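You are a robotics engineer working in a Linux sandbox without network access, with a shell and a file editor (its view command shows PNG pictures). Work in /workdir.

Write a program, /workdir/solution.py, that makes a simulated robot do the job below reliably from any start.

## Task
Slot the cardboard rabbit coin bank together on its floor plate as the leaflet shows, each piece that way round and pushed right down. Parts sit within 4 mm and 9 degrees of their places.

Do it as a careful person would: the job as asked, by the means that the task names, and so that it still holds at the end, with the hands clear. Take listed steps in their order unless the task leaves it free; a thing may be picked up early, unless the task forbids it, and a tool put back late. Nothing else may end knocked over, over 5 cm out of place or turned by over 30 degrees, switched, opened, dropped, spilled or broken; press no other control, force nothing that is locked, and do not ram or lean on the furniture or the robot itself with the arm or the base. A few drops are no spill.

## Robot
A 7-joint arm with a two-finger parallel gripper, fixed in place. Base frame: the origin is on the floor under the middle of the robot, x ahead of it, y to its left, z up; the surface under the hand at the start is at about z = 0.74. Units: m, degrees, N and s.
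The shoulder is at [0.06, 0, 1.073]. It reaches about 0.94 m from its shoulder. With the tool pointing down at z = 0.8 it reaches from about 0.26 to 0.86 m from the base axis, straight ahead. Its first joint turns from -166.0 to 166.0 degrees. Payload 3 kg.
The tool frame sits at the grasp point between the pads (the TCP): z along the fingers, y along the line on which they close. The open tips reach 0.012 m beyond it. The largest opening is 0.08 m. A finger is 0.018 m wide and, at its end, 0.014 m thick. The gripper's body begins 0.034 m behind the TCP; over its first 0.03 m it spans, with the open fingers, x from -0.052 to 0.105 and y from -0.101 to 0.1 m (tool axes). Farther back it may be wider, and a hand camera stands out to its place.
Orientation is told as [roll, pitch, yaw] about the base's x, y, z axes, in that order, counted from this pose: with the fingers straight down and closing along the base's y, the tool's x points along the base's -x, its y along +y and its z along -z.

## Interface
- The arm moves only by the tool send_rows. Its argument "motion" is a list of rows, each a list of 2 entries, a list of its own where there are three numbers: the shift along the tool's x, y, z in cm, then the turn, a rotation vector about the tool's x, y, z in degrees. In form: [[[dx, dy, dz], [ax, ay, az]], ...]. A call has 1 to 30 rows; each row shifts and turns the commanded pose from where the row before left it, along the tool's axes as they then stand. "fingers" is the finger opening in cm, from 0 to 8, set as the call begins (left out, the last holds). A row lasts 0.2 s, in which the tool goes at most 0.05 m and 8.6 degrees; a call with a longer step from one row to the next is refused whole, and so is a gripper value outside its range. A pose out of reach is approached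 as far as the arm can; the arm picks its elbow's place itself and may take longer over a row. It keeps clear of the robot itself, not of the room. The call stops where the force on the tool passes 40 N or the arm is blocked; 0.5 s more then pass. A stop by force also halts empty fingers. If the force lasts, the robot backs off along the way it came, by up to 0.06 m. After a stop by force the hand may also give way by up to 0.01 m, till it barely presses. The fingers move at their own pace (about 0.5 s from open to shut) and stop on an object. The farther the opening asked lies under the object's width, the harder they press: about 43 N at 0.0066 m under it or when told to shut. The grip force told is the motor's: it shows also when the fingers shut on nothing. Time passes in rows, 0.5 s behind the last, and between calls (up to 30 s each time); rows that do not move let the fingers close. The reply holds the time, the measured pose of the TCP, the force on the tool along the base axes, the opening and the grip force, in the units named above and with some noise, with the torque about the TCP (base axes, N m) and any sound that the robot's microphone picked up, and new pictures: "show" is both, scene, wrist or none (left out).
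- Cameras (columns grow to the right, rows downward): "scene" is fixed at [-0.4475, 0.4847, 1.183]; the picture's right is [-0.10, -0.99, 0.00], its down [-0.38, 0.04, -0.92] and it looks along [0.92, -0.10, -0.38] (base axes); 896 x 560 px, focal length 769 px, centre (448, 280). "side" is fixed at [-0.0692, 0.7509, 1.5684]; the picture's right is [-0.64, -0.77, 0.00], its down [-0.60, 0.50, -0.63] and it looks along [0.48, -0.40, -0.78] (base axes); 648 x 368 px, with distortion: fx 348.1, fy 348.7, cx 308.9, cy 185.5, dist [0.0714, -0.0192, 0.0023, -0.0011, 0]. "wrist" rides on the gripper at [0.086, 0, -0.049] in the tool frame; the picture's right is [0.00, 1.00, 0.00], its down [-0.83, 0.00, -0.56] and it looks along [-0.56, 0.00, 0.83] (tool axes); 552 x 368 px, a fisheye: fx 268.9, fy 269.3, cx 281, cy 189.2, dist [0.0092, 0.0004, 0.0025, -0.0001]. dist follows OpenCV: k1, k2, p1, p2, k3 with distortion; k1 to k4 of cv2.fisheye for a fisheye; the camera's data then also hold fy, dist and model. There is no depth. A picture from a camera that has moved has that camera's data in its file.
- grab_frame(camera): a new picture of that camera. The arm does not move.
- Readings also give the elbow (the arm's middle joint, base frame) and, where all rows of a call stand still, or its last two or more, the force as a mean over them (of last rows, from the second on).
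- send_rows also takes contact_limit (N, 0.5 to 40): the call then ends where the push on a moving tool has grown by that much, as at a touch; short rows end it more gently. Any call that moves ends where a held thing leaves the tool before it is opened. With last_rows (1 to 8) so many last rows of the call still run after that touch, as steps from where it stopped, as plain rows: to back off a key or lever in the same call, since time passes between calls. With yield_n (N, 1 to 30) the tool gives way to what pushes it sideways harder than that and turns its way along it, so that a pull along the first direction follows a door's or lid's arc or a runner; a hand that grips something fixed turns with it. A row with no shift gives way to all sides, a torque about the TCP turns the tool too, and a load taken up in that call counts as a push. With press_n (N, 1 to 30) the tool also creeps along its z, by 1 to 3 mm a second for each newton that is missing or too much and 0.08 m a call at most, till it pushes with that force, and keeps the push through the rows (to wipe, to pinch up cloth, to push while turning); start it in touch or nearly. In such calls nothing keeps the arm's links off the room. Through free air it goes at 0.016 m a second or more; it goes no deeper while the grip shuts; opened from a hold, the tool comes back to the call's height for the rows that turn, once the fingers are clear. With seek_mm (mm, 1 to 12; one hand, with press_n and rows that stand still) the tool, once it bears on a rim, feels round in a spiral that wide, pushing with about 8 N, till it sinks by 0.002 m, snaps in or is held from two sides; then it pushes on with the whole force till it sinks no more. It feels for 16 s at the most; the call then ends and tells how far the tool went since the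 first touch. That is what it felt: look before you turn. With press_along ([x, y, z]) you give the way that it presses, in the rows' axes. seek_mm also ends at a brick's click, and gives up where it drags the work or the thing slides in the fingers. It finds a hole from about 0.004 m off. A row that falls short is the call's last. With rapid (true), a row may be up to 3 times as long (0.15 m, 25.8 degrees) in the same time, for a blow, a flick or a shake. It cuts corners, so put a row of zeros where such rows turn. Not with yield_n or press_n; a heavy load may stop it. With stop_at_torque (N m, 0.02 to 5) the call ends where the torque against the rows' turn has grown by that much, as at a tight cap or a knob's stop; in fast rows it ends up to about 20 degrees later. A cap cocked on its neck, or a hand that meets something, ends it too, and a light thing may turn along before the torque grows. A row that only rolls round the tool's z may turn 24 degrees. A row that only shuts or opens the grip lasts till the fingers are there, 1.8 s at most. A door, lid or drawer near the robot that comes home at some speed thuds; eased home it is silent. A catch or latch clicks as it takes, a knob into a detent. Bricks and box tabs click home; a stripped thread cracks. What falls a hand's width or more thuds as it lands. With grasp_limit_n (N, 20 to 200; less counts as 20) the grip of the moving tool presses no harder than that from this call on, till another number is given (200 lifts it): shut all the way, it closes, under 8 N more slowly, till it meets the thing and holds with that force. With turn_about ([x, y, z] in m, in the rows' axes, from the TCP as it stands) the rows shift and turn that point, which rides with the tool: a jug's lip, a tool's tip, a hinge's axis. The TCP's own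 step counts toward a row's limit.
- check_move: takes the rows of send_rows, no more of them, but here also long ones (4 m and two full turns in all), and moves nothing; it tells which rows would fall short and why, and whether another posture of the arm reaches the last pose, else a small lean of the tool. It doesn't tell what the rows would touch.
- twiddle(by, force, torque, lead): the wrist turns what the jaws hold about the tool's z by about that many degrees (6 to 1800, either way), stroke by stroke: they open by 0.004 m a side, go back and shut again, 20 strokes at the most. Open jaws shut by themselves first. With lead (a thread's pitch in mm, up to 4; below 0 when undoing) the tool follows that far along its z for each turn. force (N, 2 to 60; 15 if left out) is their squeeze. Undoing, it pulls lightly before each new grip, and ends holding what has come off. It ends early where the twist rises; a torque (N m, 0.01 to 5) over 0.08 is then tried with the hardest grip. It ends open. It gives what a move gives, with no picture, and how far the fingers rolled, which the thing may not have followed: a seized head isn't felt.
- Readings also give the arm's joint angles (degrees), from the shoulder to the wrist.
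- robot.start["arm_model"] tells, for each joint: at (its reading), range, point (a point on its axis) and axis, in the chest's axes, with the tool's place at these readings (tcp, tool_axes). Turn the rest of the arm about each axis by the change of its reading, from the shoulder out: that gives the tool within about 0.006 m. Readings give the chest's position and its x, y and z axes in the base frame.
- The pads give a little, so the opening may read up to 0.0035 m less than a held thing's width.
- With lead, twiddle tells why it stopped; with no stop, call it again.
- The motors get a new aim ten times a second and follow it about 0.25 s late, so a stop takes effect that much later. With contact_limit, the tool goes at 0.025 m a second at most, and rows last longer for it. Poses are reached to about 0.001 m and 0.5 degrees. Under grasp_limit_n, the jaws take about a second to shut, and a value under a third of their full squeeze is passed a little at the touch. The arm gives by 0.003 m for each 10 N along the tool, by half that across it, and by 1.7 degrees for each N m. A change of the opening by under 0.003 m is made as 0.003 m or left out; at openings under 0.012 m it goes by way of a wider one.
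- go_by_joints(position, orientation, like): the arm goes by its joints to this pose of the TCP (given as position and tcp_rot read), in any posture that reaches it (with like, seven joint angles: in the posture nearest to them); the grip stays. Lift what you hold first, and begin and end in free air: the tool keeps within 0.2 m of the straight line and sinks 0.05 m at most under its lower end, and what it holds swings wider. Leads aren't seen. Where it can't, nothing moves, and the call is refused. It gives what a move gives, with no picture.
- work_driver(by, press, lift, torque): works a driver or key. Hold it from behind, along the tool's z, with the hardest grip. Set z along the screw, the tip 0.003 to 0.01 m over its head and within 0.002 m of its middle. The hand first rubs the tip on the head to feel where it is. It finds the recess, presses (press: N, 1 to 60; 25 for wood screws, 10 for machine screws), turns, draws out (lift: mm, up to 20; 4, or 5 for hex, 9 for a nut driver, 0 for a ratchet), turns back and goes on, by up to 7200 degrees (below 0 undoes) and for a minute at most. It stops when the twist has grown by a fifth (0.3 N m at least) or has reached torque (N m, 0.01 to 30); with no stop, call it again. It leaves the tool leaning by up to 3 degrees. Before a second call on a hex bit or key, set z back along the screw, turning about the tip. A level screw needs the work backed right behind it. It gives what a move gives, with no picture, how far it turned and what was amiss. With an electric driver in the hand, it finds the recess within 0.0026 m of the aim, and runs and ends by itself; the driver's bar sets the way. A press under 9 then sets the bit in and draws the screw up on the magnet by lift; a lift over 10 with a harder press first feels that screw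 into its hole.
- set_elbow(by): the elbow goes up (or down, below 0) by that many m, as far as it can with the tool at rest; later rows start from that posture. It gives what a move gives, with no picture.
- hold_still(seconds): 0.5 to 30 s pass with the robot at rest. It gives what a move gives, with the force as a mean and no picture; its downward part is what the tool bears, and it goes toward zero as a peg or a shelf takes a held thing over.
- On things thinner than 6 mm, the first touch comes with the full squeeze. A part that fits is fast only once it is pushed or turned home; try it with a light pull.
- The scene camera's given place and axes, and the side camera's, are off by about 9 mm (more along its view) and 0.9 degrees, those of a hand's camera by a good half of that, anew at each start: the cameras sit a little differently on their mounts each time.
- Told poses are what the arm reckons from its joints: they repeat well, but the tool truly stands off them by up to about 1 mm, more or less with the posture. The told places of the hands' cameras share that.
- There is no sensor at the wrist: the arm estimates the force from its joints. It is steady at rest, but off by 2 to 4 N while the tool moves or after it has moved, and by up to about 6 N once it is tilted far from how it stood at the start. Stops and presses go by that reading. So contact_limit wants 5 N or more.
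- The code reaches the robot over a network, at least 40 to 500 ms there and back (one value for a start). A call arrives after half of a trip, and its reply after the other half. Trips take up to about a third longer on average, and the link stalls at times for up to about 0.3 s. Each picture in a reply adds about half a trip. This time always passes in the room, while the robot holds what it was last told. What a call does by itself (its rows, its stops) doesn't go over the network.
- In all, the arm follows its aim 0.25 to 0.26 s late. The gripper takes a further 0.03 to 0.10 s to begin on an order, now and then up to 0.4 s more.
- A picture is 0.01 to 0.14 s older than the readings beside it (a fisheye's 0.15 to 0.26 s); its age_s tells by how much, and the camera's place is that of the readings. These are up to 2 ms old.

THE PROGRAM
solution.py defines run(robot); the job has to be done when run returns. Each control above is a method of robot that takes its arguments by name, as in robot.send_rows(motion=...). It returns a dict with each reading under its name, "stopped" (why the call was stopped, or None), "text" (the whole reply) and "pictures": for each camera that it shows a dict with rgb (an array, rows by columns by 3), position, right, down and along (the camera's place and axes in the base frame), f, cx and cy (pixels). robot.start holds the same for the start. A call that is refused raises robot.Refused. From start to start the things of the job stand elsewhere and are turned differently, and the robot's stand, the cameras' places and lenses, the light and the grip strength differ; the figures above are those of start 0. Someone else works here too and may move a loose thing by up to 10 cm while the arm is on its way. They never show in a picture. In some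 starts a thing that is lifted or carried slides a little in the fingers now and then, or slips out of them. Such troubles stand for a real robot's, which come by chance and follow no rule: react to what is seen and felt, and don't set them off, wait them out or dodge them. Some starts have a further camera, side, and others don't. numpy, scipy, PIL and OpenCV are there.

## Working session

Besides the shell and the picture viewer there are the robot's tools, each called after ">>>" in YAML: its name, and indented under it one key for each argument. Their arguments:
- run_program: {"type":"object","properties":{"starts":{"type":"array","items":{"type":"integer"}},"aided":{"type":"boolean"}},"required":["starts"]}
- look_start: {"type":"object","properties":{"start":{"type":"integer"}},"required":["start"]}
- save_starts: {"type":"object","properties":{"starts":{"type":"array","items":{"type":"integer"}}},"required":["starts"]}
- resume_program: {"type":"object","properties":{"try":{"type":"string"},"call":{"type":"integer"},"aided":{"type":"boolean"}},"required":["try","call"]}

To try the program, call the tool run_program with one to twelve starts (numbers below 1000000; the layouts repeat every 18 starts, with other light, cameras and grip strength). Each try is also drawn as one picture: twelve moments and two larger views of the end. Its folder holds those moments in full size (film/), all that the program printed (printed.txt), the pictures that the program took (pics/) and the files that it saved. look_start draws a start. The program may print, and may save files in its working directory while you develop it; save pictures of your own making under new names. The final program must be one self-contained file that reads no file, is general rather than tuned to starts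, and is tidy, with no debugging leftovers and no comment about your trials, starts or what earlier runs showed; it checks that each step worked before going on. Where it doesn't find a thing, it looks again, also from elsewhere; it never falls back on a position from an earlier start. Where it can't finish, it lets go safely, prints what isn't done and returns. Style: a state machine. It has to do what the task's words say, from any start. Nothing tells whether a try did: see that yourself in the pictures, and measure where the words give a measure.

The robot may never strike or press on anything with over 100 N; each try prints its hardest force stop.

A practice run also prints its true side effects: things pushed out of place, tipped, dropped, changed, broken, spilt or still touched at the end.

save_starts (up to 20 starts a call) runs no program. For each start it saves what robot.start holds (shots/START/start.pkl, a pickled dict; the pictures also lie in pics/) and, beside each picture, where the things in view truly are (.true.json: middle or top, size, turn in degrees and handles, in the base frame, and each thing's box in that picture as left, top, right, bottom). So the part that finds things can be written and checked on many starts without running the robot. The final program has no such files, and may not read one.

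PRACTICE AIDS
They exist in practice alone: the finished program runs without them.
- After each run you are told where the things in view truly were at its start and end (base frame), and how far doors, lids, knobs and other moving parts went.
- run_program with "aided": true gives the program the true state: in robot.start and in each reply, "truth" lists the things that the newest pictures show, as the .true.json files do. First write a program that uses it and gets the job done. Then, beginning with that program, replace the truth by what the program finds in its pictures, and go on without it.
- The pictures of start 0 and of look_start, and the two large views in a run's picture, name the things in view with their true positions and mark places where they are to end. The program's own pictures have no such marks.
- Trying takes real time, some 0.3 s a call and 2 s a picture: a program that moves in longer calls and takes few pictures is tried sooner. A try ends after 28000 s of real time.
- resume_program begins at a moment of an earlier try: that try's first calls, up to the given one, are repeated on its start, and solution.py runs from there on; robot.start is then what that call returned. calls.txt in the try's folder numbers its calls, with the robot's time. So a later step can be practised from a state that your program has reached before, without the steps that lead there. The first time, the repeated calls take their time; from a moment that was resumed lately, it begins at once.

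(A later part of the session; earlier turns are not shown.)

View /workdir/v/a.png

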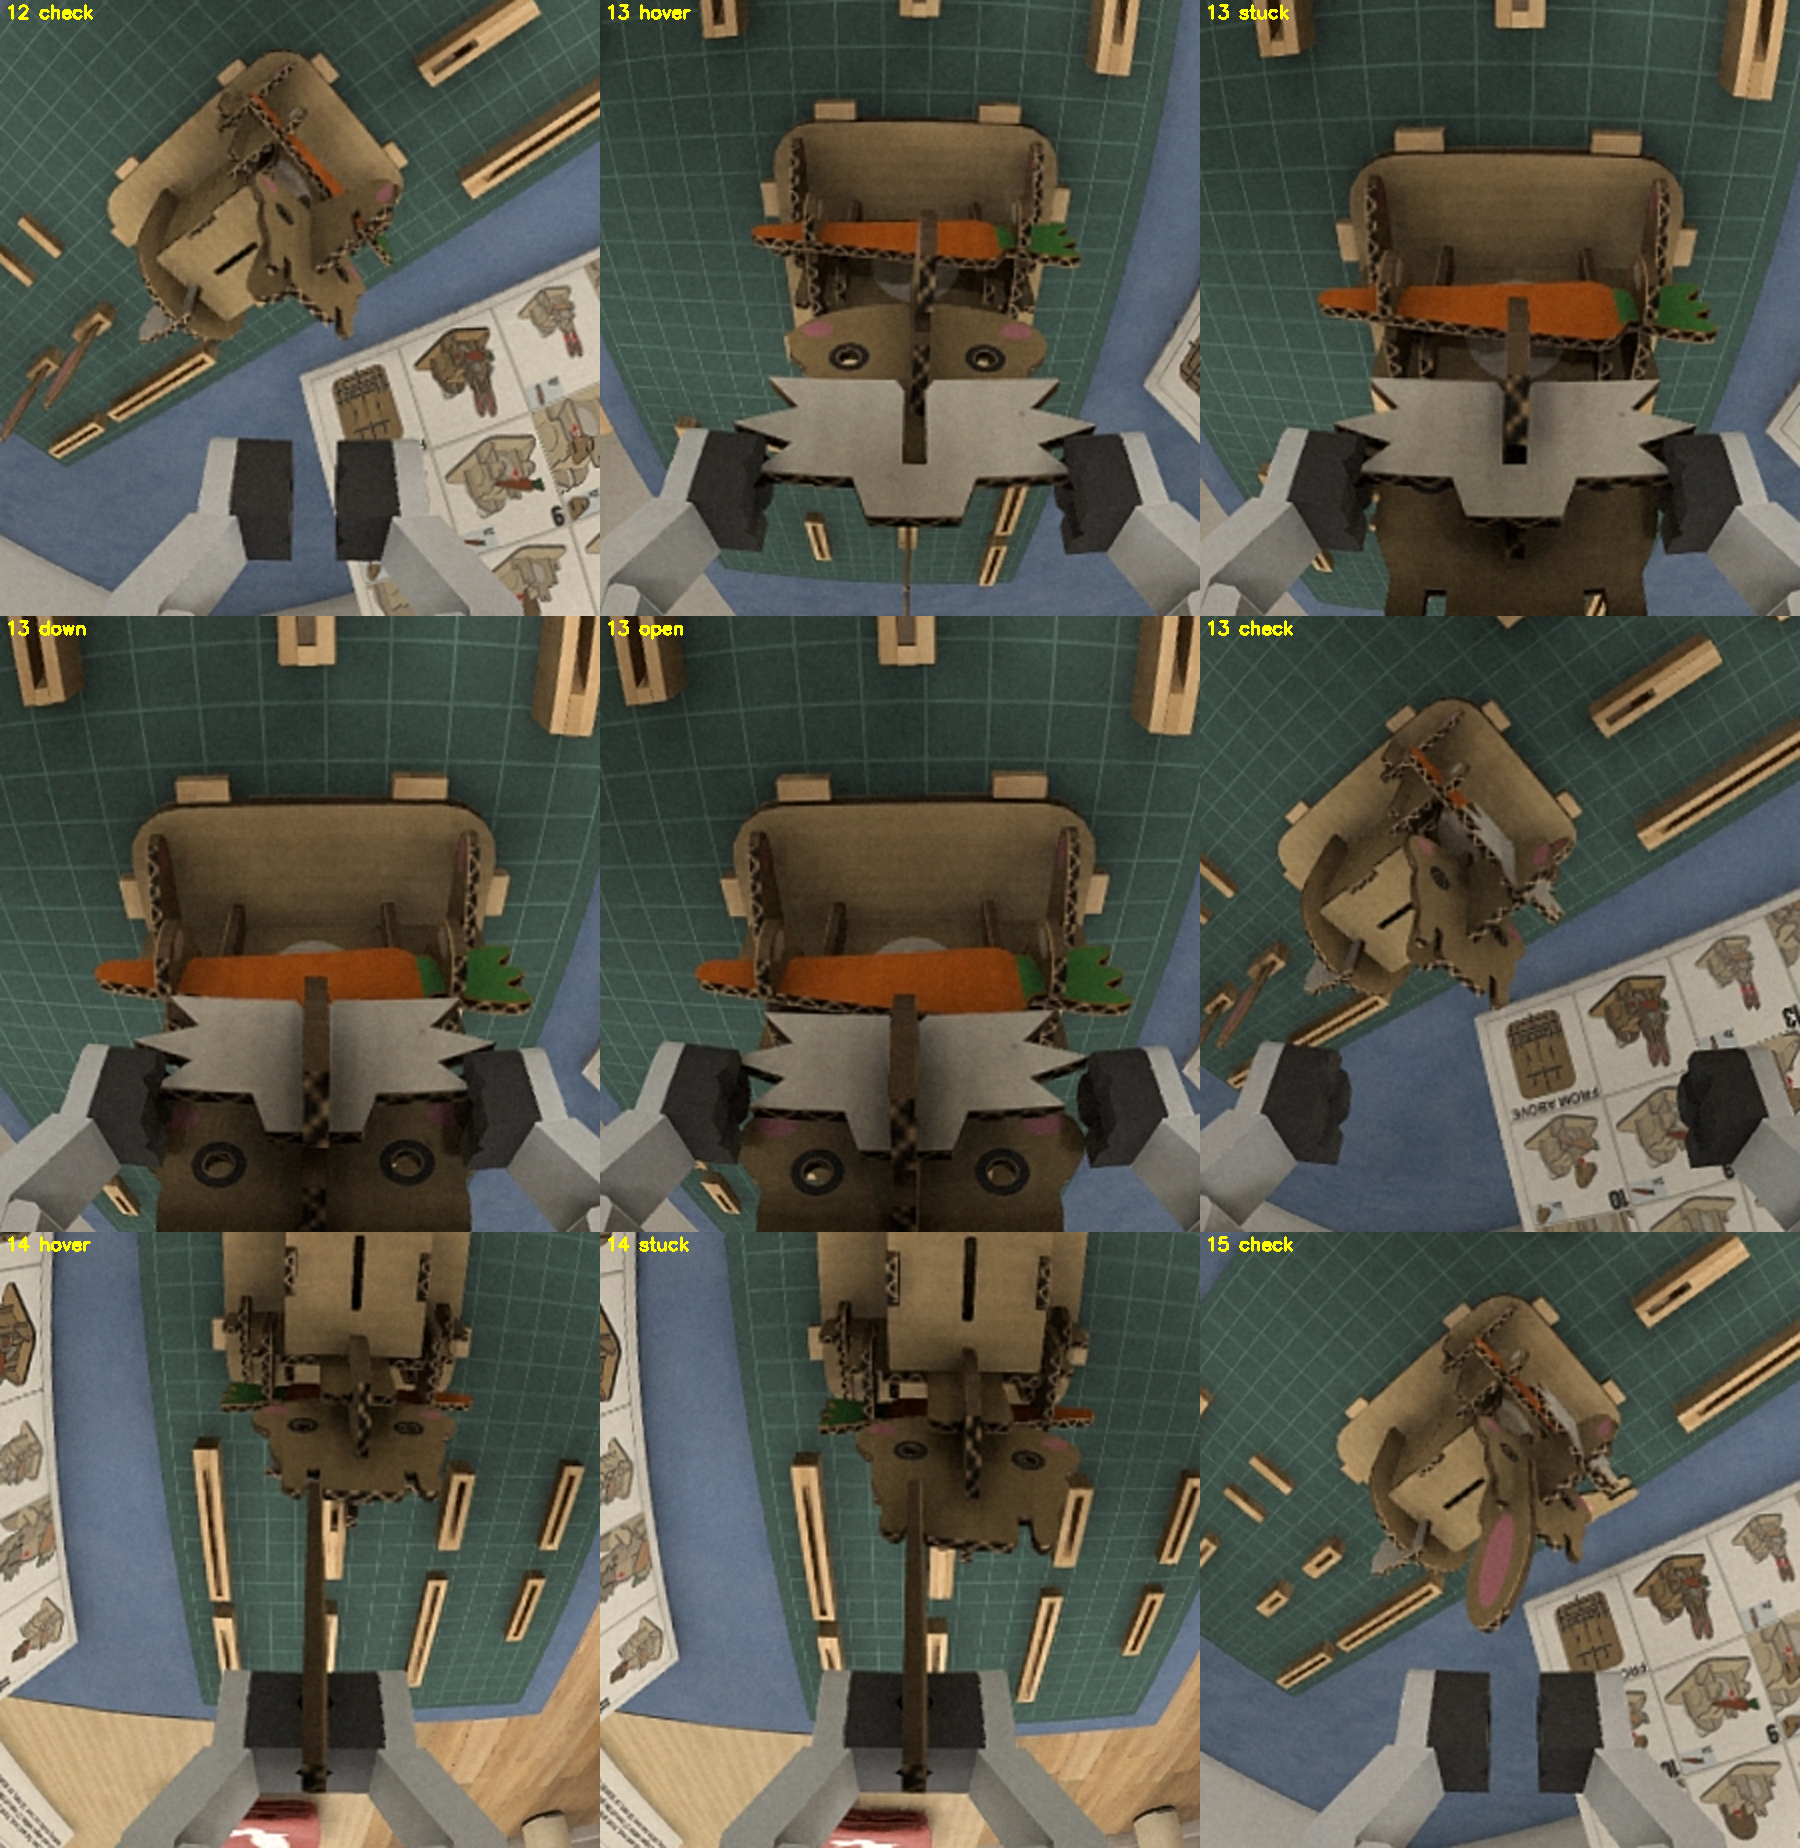

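```bash
cd /workdir && sed -n 350,405p runs/005_start0/printed.txt | cut -c1-400; grep "  pic" runs/005_start0/printed.txt | awk '{print}' | grep -c False;  grep "  pic" runs/005_start0/printed.txt | grep "hover\|above\|gripped" | cut -c1-110
```

```text
  pic 13 hover True (524, 529, 0.09) [-0.41 -0.09  0.65] [ 0.11 -0.02 -0.01]
  hover n4 [0.31 0.61 0.06] [0.09 0.14 0.38] F [-1.48  1.06  1.4 ] w 56.0 18.0 701.9
   [105.5, 21.3, -48.6, 124.9, 23.7, 43.5, 85.9]
  h34.0 [ 0.03  0.62 34.36] [0.09 0.14 0.38] F [-1.55  1.27  2.  ] w 56.0 17.8 703.8
  h26.0 [ 0.1   0.42 26.26] [0.09 0.14 0.38] F [-1.55  0.99  2.2 ] w 56.0 18.2 705.7
  h18.0 [-0.18  0.71 19.26] [0.09 0.14 0.38] F [-1.7  -0.43  4.  ] w 56.0 17.2 707.6
  h10.0 [-1.1   0.36 16.86] [0.19 0.24 0.48] F [-1.56 -0.56  0.6 ] w 55.7 18.2 709.4
   stop stopped in row 6: the force on the tool changed by as much as was asked; the commanded pose now lies on the row's line, as far along as the tool got
  pic 13 stuck True (470, 473, 0.08) [-0.47 -0.76 -0.31] [-0.07 -0.02  0.03]
time_s: 728.2
position: [0.3553, 0.4707, 0.8639]
tcp_rot: [-0.1, 0.4, -46.4]
wrist_force: [-2.6, 4.3, 8.5]
mean force: [-2.96, 3.28, 9.16]
wrist_torque: [-0.44, 0.25, -0.08]
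gripper_width: 0.0557
grasp_force: 16.9
 None
  seek [-3.53  1.02 -5.55] [ 0.32  0.32 -1.19] F [-4.88  1.21  8.5 ] w 55.7 16.9 728.2
  pic 13 down True (437, 442, 0.07) [0.15 0.16 0.2 ] [-0.01 -0.01  0.02]
  open [-3.32  1.39 -4.34] [ 0.12  0.21 -1.16] F [-1.63  0.92  1.6 ] w 65.8 0.0 730.5
  pic 13 open True (426, 430, 0.07) [ 0.08  0.19 -0.02] [-0.    0.04 -0.01]
  pic 13 check True (778, 785, 0.1) [0.41 0.06 0.31] [ 0.07 -0.04  0.17]
== 14 ear
  pic 14 look True (752, 778, 0.1) [-0.27 -0.67 -0.51] [-0.06  0.04 -0.2 ]
  pic 14 above True (496, 504, 0.1) [-0.54  0.14 -0.24] [-0.02  0.03  0.05]
  above n4 [-0.21  0.06  0.08] [-0.12 -0.28 -0.03] F [-0.71  0.71  0.7 ] w 14.8 0.0 748.2
  at n4 [-0.07  0.05 -0.12] [-0.12 -0.28 -0.03] F [0.21 0.35 1.2 ] w 14.8 0.1 754.2
  gripped [-0.14  0.12 -0.22] [-0.12 -0.28 -0.03] F [0.21 0.64 1.1 ] w 3.5 42.7 755.3
  pic 14 gripped True (439, 449, 0.09) [-0.23  0.12 -0.07] [ 0.   -0.02 -0.04]
  in hand [-0.01 -0.16  0.41  0.1   0.3   0.1 ] [58.3, 31.7, -32.4, 118.4, 43.1, 47.3, -139.2]
  lifted [-0.73 -0.67 -0.39] [-0.12 -0.3  -0.07] F [0.99 1.13 3.  ] w 3.5 43.1 757.1
  pic 14 lifted True (506, 515, 0.09) [0.22 0.29 0.16] [ 0.01 -0.01  0.04]
  pic 14 hover True (584, 623, 0.1) [ 0.36 -0.54  0.28] [ 0.05 -0.02 -0.05]
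  hover n4 [ 0.44 -0.18 -0.19] [-0.05  0.17  0.09] F [-1.27  0.85  1.  ] w 3.5 42.9 766.5
   [84.4, 9.3, -31.2, 121.1, 6.0, 51.3, -85.4]
  h31.0 [ 0.58 -0.18 31.31] [-0.05  0.17 -0.01] F [-1.27  0.71  2.7 ] w 3.5 42.6 768.4
  h23.0 [ 0.59 -0.45 23.41] [-0.15  0.17 -0.01] F [-2.12  0.14  2.7 ] w 3.5 42.4 770.3
  h15.0 [-0.61  0.61 19.31] [ 0.25  0.47 -0.01] F [-2.55  1.84  8.7 ] w 3.5 43.0 772.2
  h7.0 [-0.61  0.9  19.41] [ 0.25  0.27 -0.11] F [-3.75  0.92  6.7 ] w 3.5 43.1 774.1
   stop stopped in row 6: the force on the tool changed by as much as was asked; the commanded pose now lies on the row's line, as far along as the tool got
  pic 14 stuck True (542, 566, 0.09) [ 0.21 -0.35 -0.21] [ 0.01  0.04 -0.  ]
time_s: 791.5
position: [0.3903, 0.4555, 0.9689]
tcp_rot: [-0.2, -0.2, 135.7]
wrist_force: [1.5, 2.8, 10.6]
mean force: [0.45, 2.79, 10.45]
wrist_torque: [-0.14, 0.42, 0.02]
gripper_width: 0.0035
grasp_force: 43.0
 None
  seek [ 0.3  -1.01 18.21] [0.26 0.51 0.59] F [-0.91  3.03 10.6 ] w 3.5 43.0 791.5
  pic 14 down True (548, 566, 0.1) [-0.4   0.38 -0.1 ] [-0.05 -0.03  0.02]
  open [-0.46 -0.27 19.41] [0.21 0.47 0.61] F [0.   1.13 2.1 ] w 9.0 0.2 794.2
  pic 14 open True (539, 562, 0.09) [-0.04  0.    0.16] [-0.03  0.01  0.01]
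  pic 14 check True (743, 749, 0.09) [0.07 0.11 0.42] [ 0.05 -0.07 -0.16]
0
  pic 0 above True (310, 316, 0.08) [-0.42  0.28  0.1 ] [ 0.11 -0.02  0.12]
  pic 0 gripped True (221, 223, 0.07) [ 0.02 -0.29 -0.25] [-0.09  0.01 -0.06]
  pic 0 hover True (401, 404, 0.09) [-0.15  0.92  0.37] [ 0.09  0.02 -0.05]
  pic 1 above True (266, 274, 0.08) [-0.25  0.08 -0.37] [0.01 0.07 0.  ]
  pic 1 gripped True (219, 219, 0.07) [ 0.16 -0.35 -0.56] [-0.04 -0.01 -0.01]
  pic 1 hover True (413, 415, 0.07) [0.1  0.45 0.1 ] [ 0.05 -0.02 -0.02]
  pic 2 above True (438, 447, 0.09) [-0.16  0.2  -0.01] [ 0.04 -0.01 -0.01]
  pic 2 gripped True (359, 368, 0.07) [-0.35  0.05 -0.16] [-0.02  0.03 -0.02]
  pic 2 hover True (683, 699, 0.12) [-0.39  0.24  0.64] [ 0.   -0.07 -0.02]
  pic 3 above True (452, 480, 0.1) [-0.72  0.19 -0.44] [-0.09 -0.    0.05]
  pic 3 gripped True (380, 390, 0.07) [ 0.21 -0.09 -0.3 ] [ 0.    0.03 -0.03]
  pic 3 hover True (632, 643, 0.12) [ 0.22  0.2  -0.06] [-0.03 -0.02 -0.05]
  pic 4 above True (372, 375, 0.07) [-0.23 -0.79 -0.23] [-0.09  0.04 -0.06]
  pic 4 gripped True (224, 224, 0.06) [ 0.14 -0.1   0.01] [ 0.09 -0.01  0.06]
  pic 4 hover True (409, 414, 0.08) [-0.13  0.8   0.29] [ 0.1  -0.03 -0.03]
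  pic 5 above True (408, 408, 0.05) [-0.91 -0.44 -0.26] [-0.12  0.15  0.07]
  pic 5 gripped True (338, 338, 0.04) [-0.04 -0.13  0.06] [ 0.   -0.04 -0.04]
  pic 5 hover True (618, 623, 0.13) [0.7  0.55 0.89] [ 0.11  0.05 -0.1 ]
  pic 6 above True (343, 344, 0.05) [-0.08  0.37 -0.07] [ 0.1  -0.15 -0.02]
  pic 6 gripped True (261, 261, 0.04) [ 0.27 -0.23 -0.05] [-0.02  0.13 -0.03]
  pic 6 hover True (258, 259, 0.06) [-0.3   0.79 -0.04] [ 0.15 -0.07 -0.01]
  pic 7 above True (343, 348, 0.04) [ 0.37  0.16 -0.32] [ 0.12 -0.13 -0.01]
  pic 7 gripped True (255, 256, 0.03) [ 0.12 -0.29  0.32] [ 0.02  0.06 -0.02]
  pic 7 hover True (363, 363, 0.05) [-0.07  0.46 -0.48] [0.01 0.01 0.02]
  pic 8 above True (367, 371, 0.07) [0.4  0.43 0.39] [0.04 0.04 0.04]
  pic 8 gripped True (270, 270, 0.06) [-0.25 -0.18 -0.6 ] [-0.   -0.08 -0.03]
  pic 8 hover True (387, 393, 0.08) [ 0.04 -0.04  1.09] [ 0.07  0.05 -0.07]
  pic 9 above True (348, 351, 0.08) [-0.84  0.79  0.24] [-0.08 -0.03  0.06]
  pic 9 gripped True (236, 236, 0.06) [ 0.17 -0.11 -0.3 ] [ 0.04 -0.04 -0.08]
  pic 9 hover True (434, 441, 0.08) [-0.54 -0.3   0.29] [ 0.04 -0.04 -0.01]
  pic 10 above True (400, 400, 0.04) [-0.62 -0.33 -0.25] [-0.04  0.13 -0.01]
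  pic 10 gripped True (332, 332, 0.04) [-0.09 -0.12  0.39] [ 0.03 -0.03  0.01]
  pic 10 hover True (687, 692, 0.08) [0.45 0.31 0.39] [-0.   -0.14  0.02]
  pic 11 above True (494, 505, 0.07) [-0.08  0.47  0.12] [0.07 0.05 0.06]
  pic 11 gripped True (398, 406, 0.07) [-0.29 -0.01 -0.2 ] [-0.   -0.04 -0.06]
  pic 11 hover True (618, 646, 0.09) [ 0.36 -0.08  0.07] [-0.06  0.04  0.02]
  pic 12 above True (435, 452, 0.07) [-0.42  0.32  0.46] [0.05 0.05 0.04]
  pic 12 gripped True (384, 385, 0.07) [-0.02 -0.1  -0.58] [-0.01 -0.02 -0.03]
  pic 12 hover True (767, 789, 0.14) [0.27 0.21 0.12] [-0.05 -0.04 -0.08]
  pic 13 above True (454, 469, 0.08) [-0.32  0.35 -0.17] [-0.   -0.01 -0.02]
  pic 13 gripped True (334, 348, 0.09) [ 0.32 -0.04 -0.28] [ 0.03 -0.02 -0.01]
  pic 13 hover True (524, 529, 0.09) [-0.41 -0.09  0.65] [ 0.11 -0.02 -0.01]
  pic 14 above True (496, 504, 0.1) [-0.54  0.14 -0.24] [-0.02  0.03  0.05]
  pic 14 gripped True (439, 449, 0.09) [-0.23  0.12 -0.07] [ 0.   -0.02 -0.04]
  pic 14 hover True (584, 623, 0.1) [ 0.36 -0.54  0.28] [ 0.05 -0.02 -0.05]
  pic 15 above True (519, 531, 0.09) [-0.52  1.09  0.27] [-0.07  0.02  0.05]
  pic 15 gripped True (443, 450, 0.08) [-0.23 -0.29 -1.05] [-0.03 -0.05  0.  ]
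  pic 15 hover True (545, 575, 0.12) [ 0.47 -0.07  0.05] [ 0.03 -0.01 -0.03]
```

```bash
cd /workdir && ls -la . src runs && cat src/a_head.py src/c_view.py
```

```text
.:
total 104672
drwxr-xr-x  8 agent agent     4096 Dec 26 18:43 .
drwxr-xr-x 22 root  root      4096 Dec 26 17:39 ..
-rw-r--r--  1 agent agent     1752 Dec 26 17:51 ba.py
-rw-r--r--  1 agent agent     2218 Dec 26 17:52 base_explore.py
-rw-r--r--  1 agent agent      884 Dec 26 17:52 f2.py
-rw-r--r--  1 agent agent     1091 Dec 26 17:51 faces.py
-rw-r--r--  1 agent agent 90720789 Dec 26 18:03 faces_scene.pkl
-rw-r--r--  1 agent agent 14797394 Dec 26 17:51 fit003.pkl
-rw-r--r--  1 agent agent     4522 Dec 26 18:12 geom.py
-rw-r--r--  1 agent agent      279 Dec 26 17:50 grid0.py
-rw-r--r--  1 agent agent     3055 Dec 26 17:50 gridfit.py
-rw-r--r--  1 agent agent     1870 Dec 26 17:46 lib.py
-rw-r--r--  1 agent agent     1089 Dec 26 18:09 ov1.py
-rw-r--r--  1 agent agent      820 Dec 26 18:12 ov2.py
drwxr-xr-x  2 agent agent     4096 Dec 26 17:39 pics
-rw-r--r--  1 agent agent     5506 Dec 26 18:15 plan0.py
-rw-r--r--  1 agent agent      821 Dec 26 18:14 plan1.py
-rw-r--r--  1 agent agent     1007 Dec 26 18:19 plan2.py
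-rw-r--r--  1 agent agent      981 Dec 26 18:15 reach.py
drwxr-xr-x  6 agent agent     4096 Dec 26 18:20 runs
-rw-r--r--  1 agent agent  1505800 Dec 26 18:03 scene3.pkl
-rw-r--r--  1 agent agent      671 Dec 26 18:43 sheet.py
drwxr-xr-x 20 agent agent     4096 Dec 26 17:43 shots
-rw-r--r--  1 agent agent     1573 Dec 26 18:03 show.py
-rw-r--r--  1 agent agent      595 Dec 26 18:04 show2.py
-rw-r--r--  1 agent agent     1211 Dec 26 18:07 show3.py
-rw-r--r--  1 agent agent      397 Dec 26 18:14 show4.py
-rw-r--r--  1 agent agent    25544 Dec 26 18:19 solution.py
drwxr-xr-x  2 agent agent     4096 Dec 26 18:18 src
drwxr-xr-x  3 agent agent     4096 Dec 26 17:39 start0
-rw-r--r--  1 agent agent      770 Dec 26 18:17 t_board.py
-rw-r--r--  1 agent agent      397 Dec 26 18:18 t_ik.py
drwxr-xr-x  2 agent agent     4096 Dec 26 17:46 v

runs:
total 24
drwxr-xr-x 6 agent agent 4096 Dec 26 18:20 .
drwxr-xr-x 8 agent agent 4096 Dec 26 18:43 ..
drwxr-xr-x 4 agent agent 4096 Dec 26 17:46 002_start0
drwxr-xr-x 4 agent agent 4096 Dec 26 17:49 003_start0
drwxr-xr-x 4 agent agent 4096 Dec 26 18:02 004_start3
drwxr-xr-x 4 agent agent 4096 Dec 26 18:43 005_start0

src:
total 40
drwxr-xr-x 2 agent agent 4096 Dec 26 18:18 .
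drwxr-xr-x 8 agent agent 4096 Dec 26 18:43 ..
-rw-r--r-- 1 agent agent 1968 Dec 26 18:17 a_head.py
-rw-r--r-- 1 agent agent 8449 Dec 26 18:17 c_view.py
-rw-r--r-- 1 agent agent 4327 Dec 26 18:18 d_arm.py
-rw-r--r-- 1 agent agent 6357 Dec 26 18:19 x_exp1.py
"""Slots the cardboard rabbit coin bank together on its floor plate.

Lengths are in mm and angles in degrees. Poses are 4x4 matrices. The board
frame has its origin on the gridded board under the middle of the floor plate,
x along the board (the rabbit looks toward -x), y away from the robot, z up.
A piece's own frame has its outline in the x-z plane.
"""
from dataclasses import dataclass, field

import cv2
import numpy as np
from scipy.spatial.transform import Rotation

inv = np.linalg.inv
norm = np.linalg.norm


# ---------------------------------------------------------------- poses

def shift(x=0.0, y=0.0, z=0.0):
    pose = np.eye(4)
    pose[:3, 3] = x, y, z
    return pose


def turn(x=0.0, y=0.0, z=0.0):
    pose = np.eye(4)
    pose[:3, :3] = Rotation.from_rotvec([x, y, z], degrees=True).as_matrix()
    return pose


def twist(six):
    """The pose of a shift and a rotation vector."""
    return shift(*six[:3]) @ turn(*six[3:6])


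def untwist(pose):
    return np.r_[pose[:3, 3], Rotation.from_matrix(pose[:3, :3]).as_rotvec(degrees=True)]


def apply(pose, points):
    return np.asarray(points, float) @ pose[:3, :3].T + pose[:3, 3]


def gap(a, b):
    """How far two poses lie apart: a length and an angle."""
    six = untwist(inv(a) @ b)
    return norm(six[:3]), norm(six[3:])


def unit(vectors):
    return vectors / np.maximum(norm(vectors, axis=-1, keepdims=True), 1e-9)


def solve(misfit, start, spread, scale=np.inf, rounds=5):
    """Robust least squares. Each unknown is drawn toward 0 as far as its `spread` is small."""
    x = np.array(start, float)
    for _ in range(rounds):
        off = misfit(x)
        slope = np.stack([(misfit(x + step) - off) / 1e-3 for step in 1e-3 * np.eye(len(x))], 1)
        weighted = slope.T / (1 + (off / scale) ** 2)
        pull = 1 / np.square(spread, dtype=float) * np.ones(len(x))
        x -= np.linalg.solve(weighted @ slope + np.diag(pull), weighted @ off + pull * x)
    return x


# ---------------------------------------------------------------- pictures

def sample(image, pixels):
    """Values of an image at any array of pixel positions; 0 outside it."""
    flat = pixels.reshape(-1, 2).astype(np.float32)
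    padded = np.resize(flat, (len(flat) // 1024 + 1, 1024, 2))
    values = cv2.remap(image, padded, None, cv2.INTER_LINEAR)
    return values.reshape((-1,) + image.shape[2:])[:len(flat)].reshape(pixels.shape[:-1] + image.shape[2:])


class View:
    """A picture. `told` is its camera in the base frame as the robot tells it,
    `pose` the camera in the board frame as far as that is known."""

    def __init__(self, picture):
        self.focal = np.array([picture["f"], picture.get("fy", picture["f"])])
        self.centre = np.array([picture["cx"], picture["cy"]])
        self.fisheye = picture["dist"] if picture.get("model") == "fisheye" else None
        self.told = shift(*1000 * np.array(picture["position"]))
        axes = np.array([picture["right"], picture["down"], picture["along"]]).T
        self.told[:3, :3] = Rotation.from_matrix(axes).as_matrix()
        self.pose = None
        rgb = picture["rgb"].astype(np.float32) + 4
        self.size = np.array(rgb.shape[1::-1])
        self.colour = np.log(cv2.GaussianBlur(rgb, (0, 0), 0.6))
        self.grey = self.colour.mean(2)
        red, green, blue = cv2.split(np.log(cv2.GaussianBlur(rgb, (0, 0), 1.2)))
        self.green = ((green - red > 0.1) & (green - blue > -0.03)).astype(np.float32)

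    def project(self, points, pose=None):
        local = apply(inv(self.pose if pose is None else pose), points)
        xy, depth = local[..., :2], local[..., 2:]
        if self.fisheye is None:
            return self.centre + self.focal * xy / np.maximum(depth, 1)
        angle = np.arctan2(norm(xy, axis=-1, keepdims=True), depth)
        bent = angle * np.polyval(np.r_[self.fisheye[::-1], 1], angle ** 2)
        return self.centre + self.focal * unit(xy) * bent

    def shows(self, pixels, margin=6):
        inside = ((pixels > margin) & (pixels < self.size - 1 - margin)).all(-1)
        if self.fisheye is None:
            return inside
        return inside & (norm(pixels - self.centre, axis=-1) < 1.03 * self.focal[0])

    def flatten(self, image, xs, ys, z=0.0):
        """An image laid onto a level plane of the board frame, and where it was in view."""
        pixels = self.project(np.stack(np.broadcast_arrays(xs[None], ys[:, None], z), -1))
        return sample(image, pixels), self.shows(pixels)


# ---------------------------------------------------------------- the board

GRID = 20
BOARD_X, BOARD_Y = (-410, 410), (-205, 115)


def grid_samples():
    xs = np.arange(BOARD_X[0] + 10, BOARD_X[1], GRID)
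    ys = np.arange(BOARD_Y[0] + 10, BOARD_Y[1], GRID)
    rows = [(x, y + d, 0, 0, 1, 0) for x in xs for y in ys[:-1] for d in (6, 14)]
    rows += [(x + d, y, 0, 1, 0, 0) for x in xs[:-1] for y in ys for d in (6, 14)]
    return np.hsplit(np.array(rows, float), 2)


GRID_POINTS, GRID_ALONG = grid_samples()


def peak(profiles, offsets):
    """Place and height of each profile's highest peak; no height at a profile's end."""
    top = profiles.argmax(1)
    inner = np.clip(top, 1, len(offsets) - 2)
    low, mid, high = (profiles[np.arange(len(top)), inner + k] for k in (-1, 0, 1))
    part = 0.5 * (low - high) / np.minimum(low - 2 * mid + high, -1e-6)
    return offsets[inner] + np.clip(part, -1, 1) * (offsets[1] - offsets[0]), mid * (top == inner)


def find_grid_lines(view, reach):
    """Grid points on bare board, the pixels where their lines are seen, and the lines' normals."""
    pixels = view.project(GRID_POINTS)
    along = view.project(GRID_POINTS + GRID_ALONG) - pixels
    normal = unit(along[:, ::-1] * (-1, 1))
    across = abs(((view.project(GRID_POINTS + GRID_ALONG[:, [1, 0, 2]]) - pixels) * normal).sum(1))
    keep = view.shows(pixels) & (across * GRID > 8) & (norm(along, axis=1) * GRID > 6)
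    keep &= sample(cv2.erode(view.green, np.ones((7, 7))), pixels) > 0.9
    pixels, along, normal = pixels[keep], along[keep], normal[keep]
    offsets = np.arange(-reach - 2.5, reach + 2.51, 0.5)
    across = pixels[:, None] + normal[:, None] * offsets[:, None]
    profiles = np.mean([sample(view.grey, across + k * along[:, None]) for k in range(-3, 4)], 0)
    ridge = profiles[:, 5:-5] - (profiles[:, :-10] + profiles[:, 10:]) / 2
    offset, height = peak(ridge, offsets[5:-5])
    seen = height > 0.03
    return GRID_POINTS[keep][seen], (pixels + normal * offset[:, None])[seen], normal[seen], keep.sum()


def fit_grid(view, reaches=(6, 4, 2, 2)):
    """Sets view.pose by the board's grid; tells whether the grid bears that out."""
    start = view.pose
    for reach in reaches:
        points, pixels, normals, tried = find_grid_lines(view, reach)
        if len(points) < 40:
            return False

        def misfit(six):
            return ((view.project(points, start @ twist(six)) - pixels) * normals).sum(1)

        six = solve(misfit, untwist(inv(start) @ view.pose), (20, 20, 20, 3, 3, 3), reach / 5)
        view.pose = start @ twist(six)
    good = (abs(misfit(six)) < 0.5).sum()
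    view.note = (int(good), int(tried), round(float(np.median(abs(misfit(six)))), 2))  #DBG
    return good >= max(40, 0.6 * tried)


def grid_frame(view):
    """Some frame that lies on the board's grid, from the grid's two waves in the flattened picture."""
    steps = np.arange(-512, 512, 2.0)
    xs, ys = view.pose[0, 3] + steps, view.pose[1, 3] + steps
    ridge = view.grey - cv2.GaussianBlur(view.grey, (0, 0), 2.5)
    bare, shown = view.flatten(cv2.erode(view.green, np.ones((9, 9))), xs, ys)
    weight = bare * shown / (1 + (steps[None] ** 2 + steps[:, None] ** 2) / 250 ** 2) ** 2
    if weight.sum() < 300:
        return None
    lines = view.flatten(ridge, xs, ys)[0] * weight
    power = np.fft.fftshift(abs(np.fft.fft2(lines, (2048, 2048)))).astype(np.float32)
    angle, rate = np.meshgrid(np.radians(np.arange(0, 90, 0.25)), np.linspace(0.9, 1.1, 41) / GRID)
    waves = [rate[..., None] * np.stack([np.cos(angle + a), np.sin(angle + a)], -1) for a in (0, np.pi / 2)]
    best = np.prod([sample(power, 1024 + 4096 * wave) for wave in waves], 0).argmax()
    places = np.stack(np.meshgrid(xs, ys), -1)
    origin = (places * weight[..., None]).sum((0, 1)) / weight.sum()
    for wave in (wave.reshape(-1, 2)[best] for wave in waves):
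        phase = np.angle((lines * np.exp(2j * np.pi * (places - origin) @ wave)).sum())
        origin = origin + phase / (2 * np.pi) * wave / (wave @ wave)
    return shift(*origin) @ turn(z=np.degrees(angle.flat[best])) @ shift(y=-GRID_POINTS[-1, 1] % GRID - GRID)


def find_board(view):
    """Sets view.pose from a level guess of any place and heading; tells whether one pose alone fits."""
    frame = grid_frame(view)
    if frame is None:
        return False
    view.pose = inv(frame) @ view.pose
    if not fit_grid(view, (5, 4, 3, 2, 2)):
        return False
    xs, ys = np.arange(-500, 500, 5) + 2.5, np.arange(-295, 205, 5) + 2.5
    x, y = np.meshgrid(xs, ys)
    plate = (abs(x) < PLATE_HALF[0] - 8) & (abs(y) < PLATE_HALF[1] - 5)
    board = (abs(x) < BOARD_X[1]) & (y > BOARD_Y[0]) & (y < BOARD_Y[1])
    if_green = np.select([plate, board], [-8, 1], -4).astype(np.float32)
    if_other = np.select([plate, board], [1, -0.3], 0).astype(np.float32)
    spread = np.arange(-25, 26) * GRID
    wide_xs, wide_ys = np.arange(-1000, 1000, 5) + 2.5, np.arange(-795, 705, 5) + 2.5
    on_line = shift(y=GRID_POINTS[-1, 1])
    found, options = view.pose, []
    for quarter in range(4):
        view.pose = on_line @ turn(z=90 * quarter) @ inv(on_line) @ found
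        if (view.told @ inv(view.pose))[:2, 1] @ view.told[:2, 3] < 0:
            continue
        green, shown = view.flatten(view.green, wide_xs, wide_ys)
        score = (cv2.matchTemplate(green * shown, if_green, cv2.TM_CCORR)
                 + cv2.matchTemplate((1 - green) * shown, if_other, cv2.TM_CCORR))[::4, ::4]
        for index in np.argsort(-score, axis=None)[:2]:
            row, column = np.unravel_index(index, score.shape)
            options.append((score[row, column], shift(-spread[column], -spread[row]) @ view.pose))
    options.sort(key=lambda option: -option[0])
    view.pose = options[0][1]
    view.margin = options[0][0] - options[1][0]  #DBG
    return fit_grid(view, (3, 2, 2)) and options[0][0] - options[1][0] > 150
```

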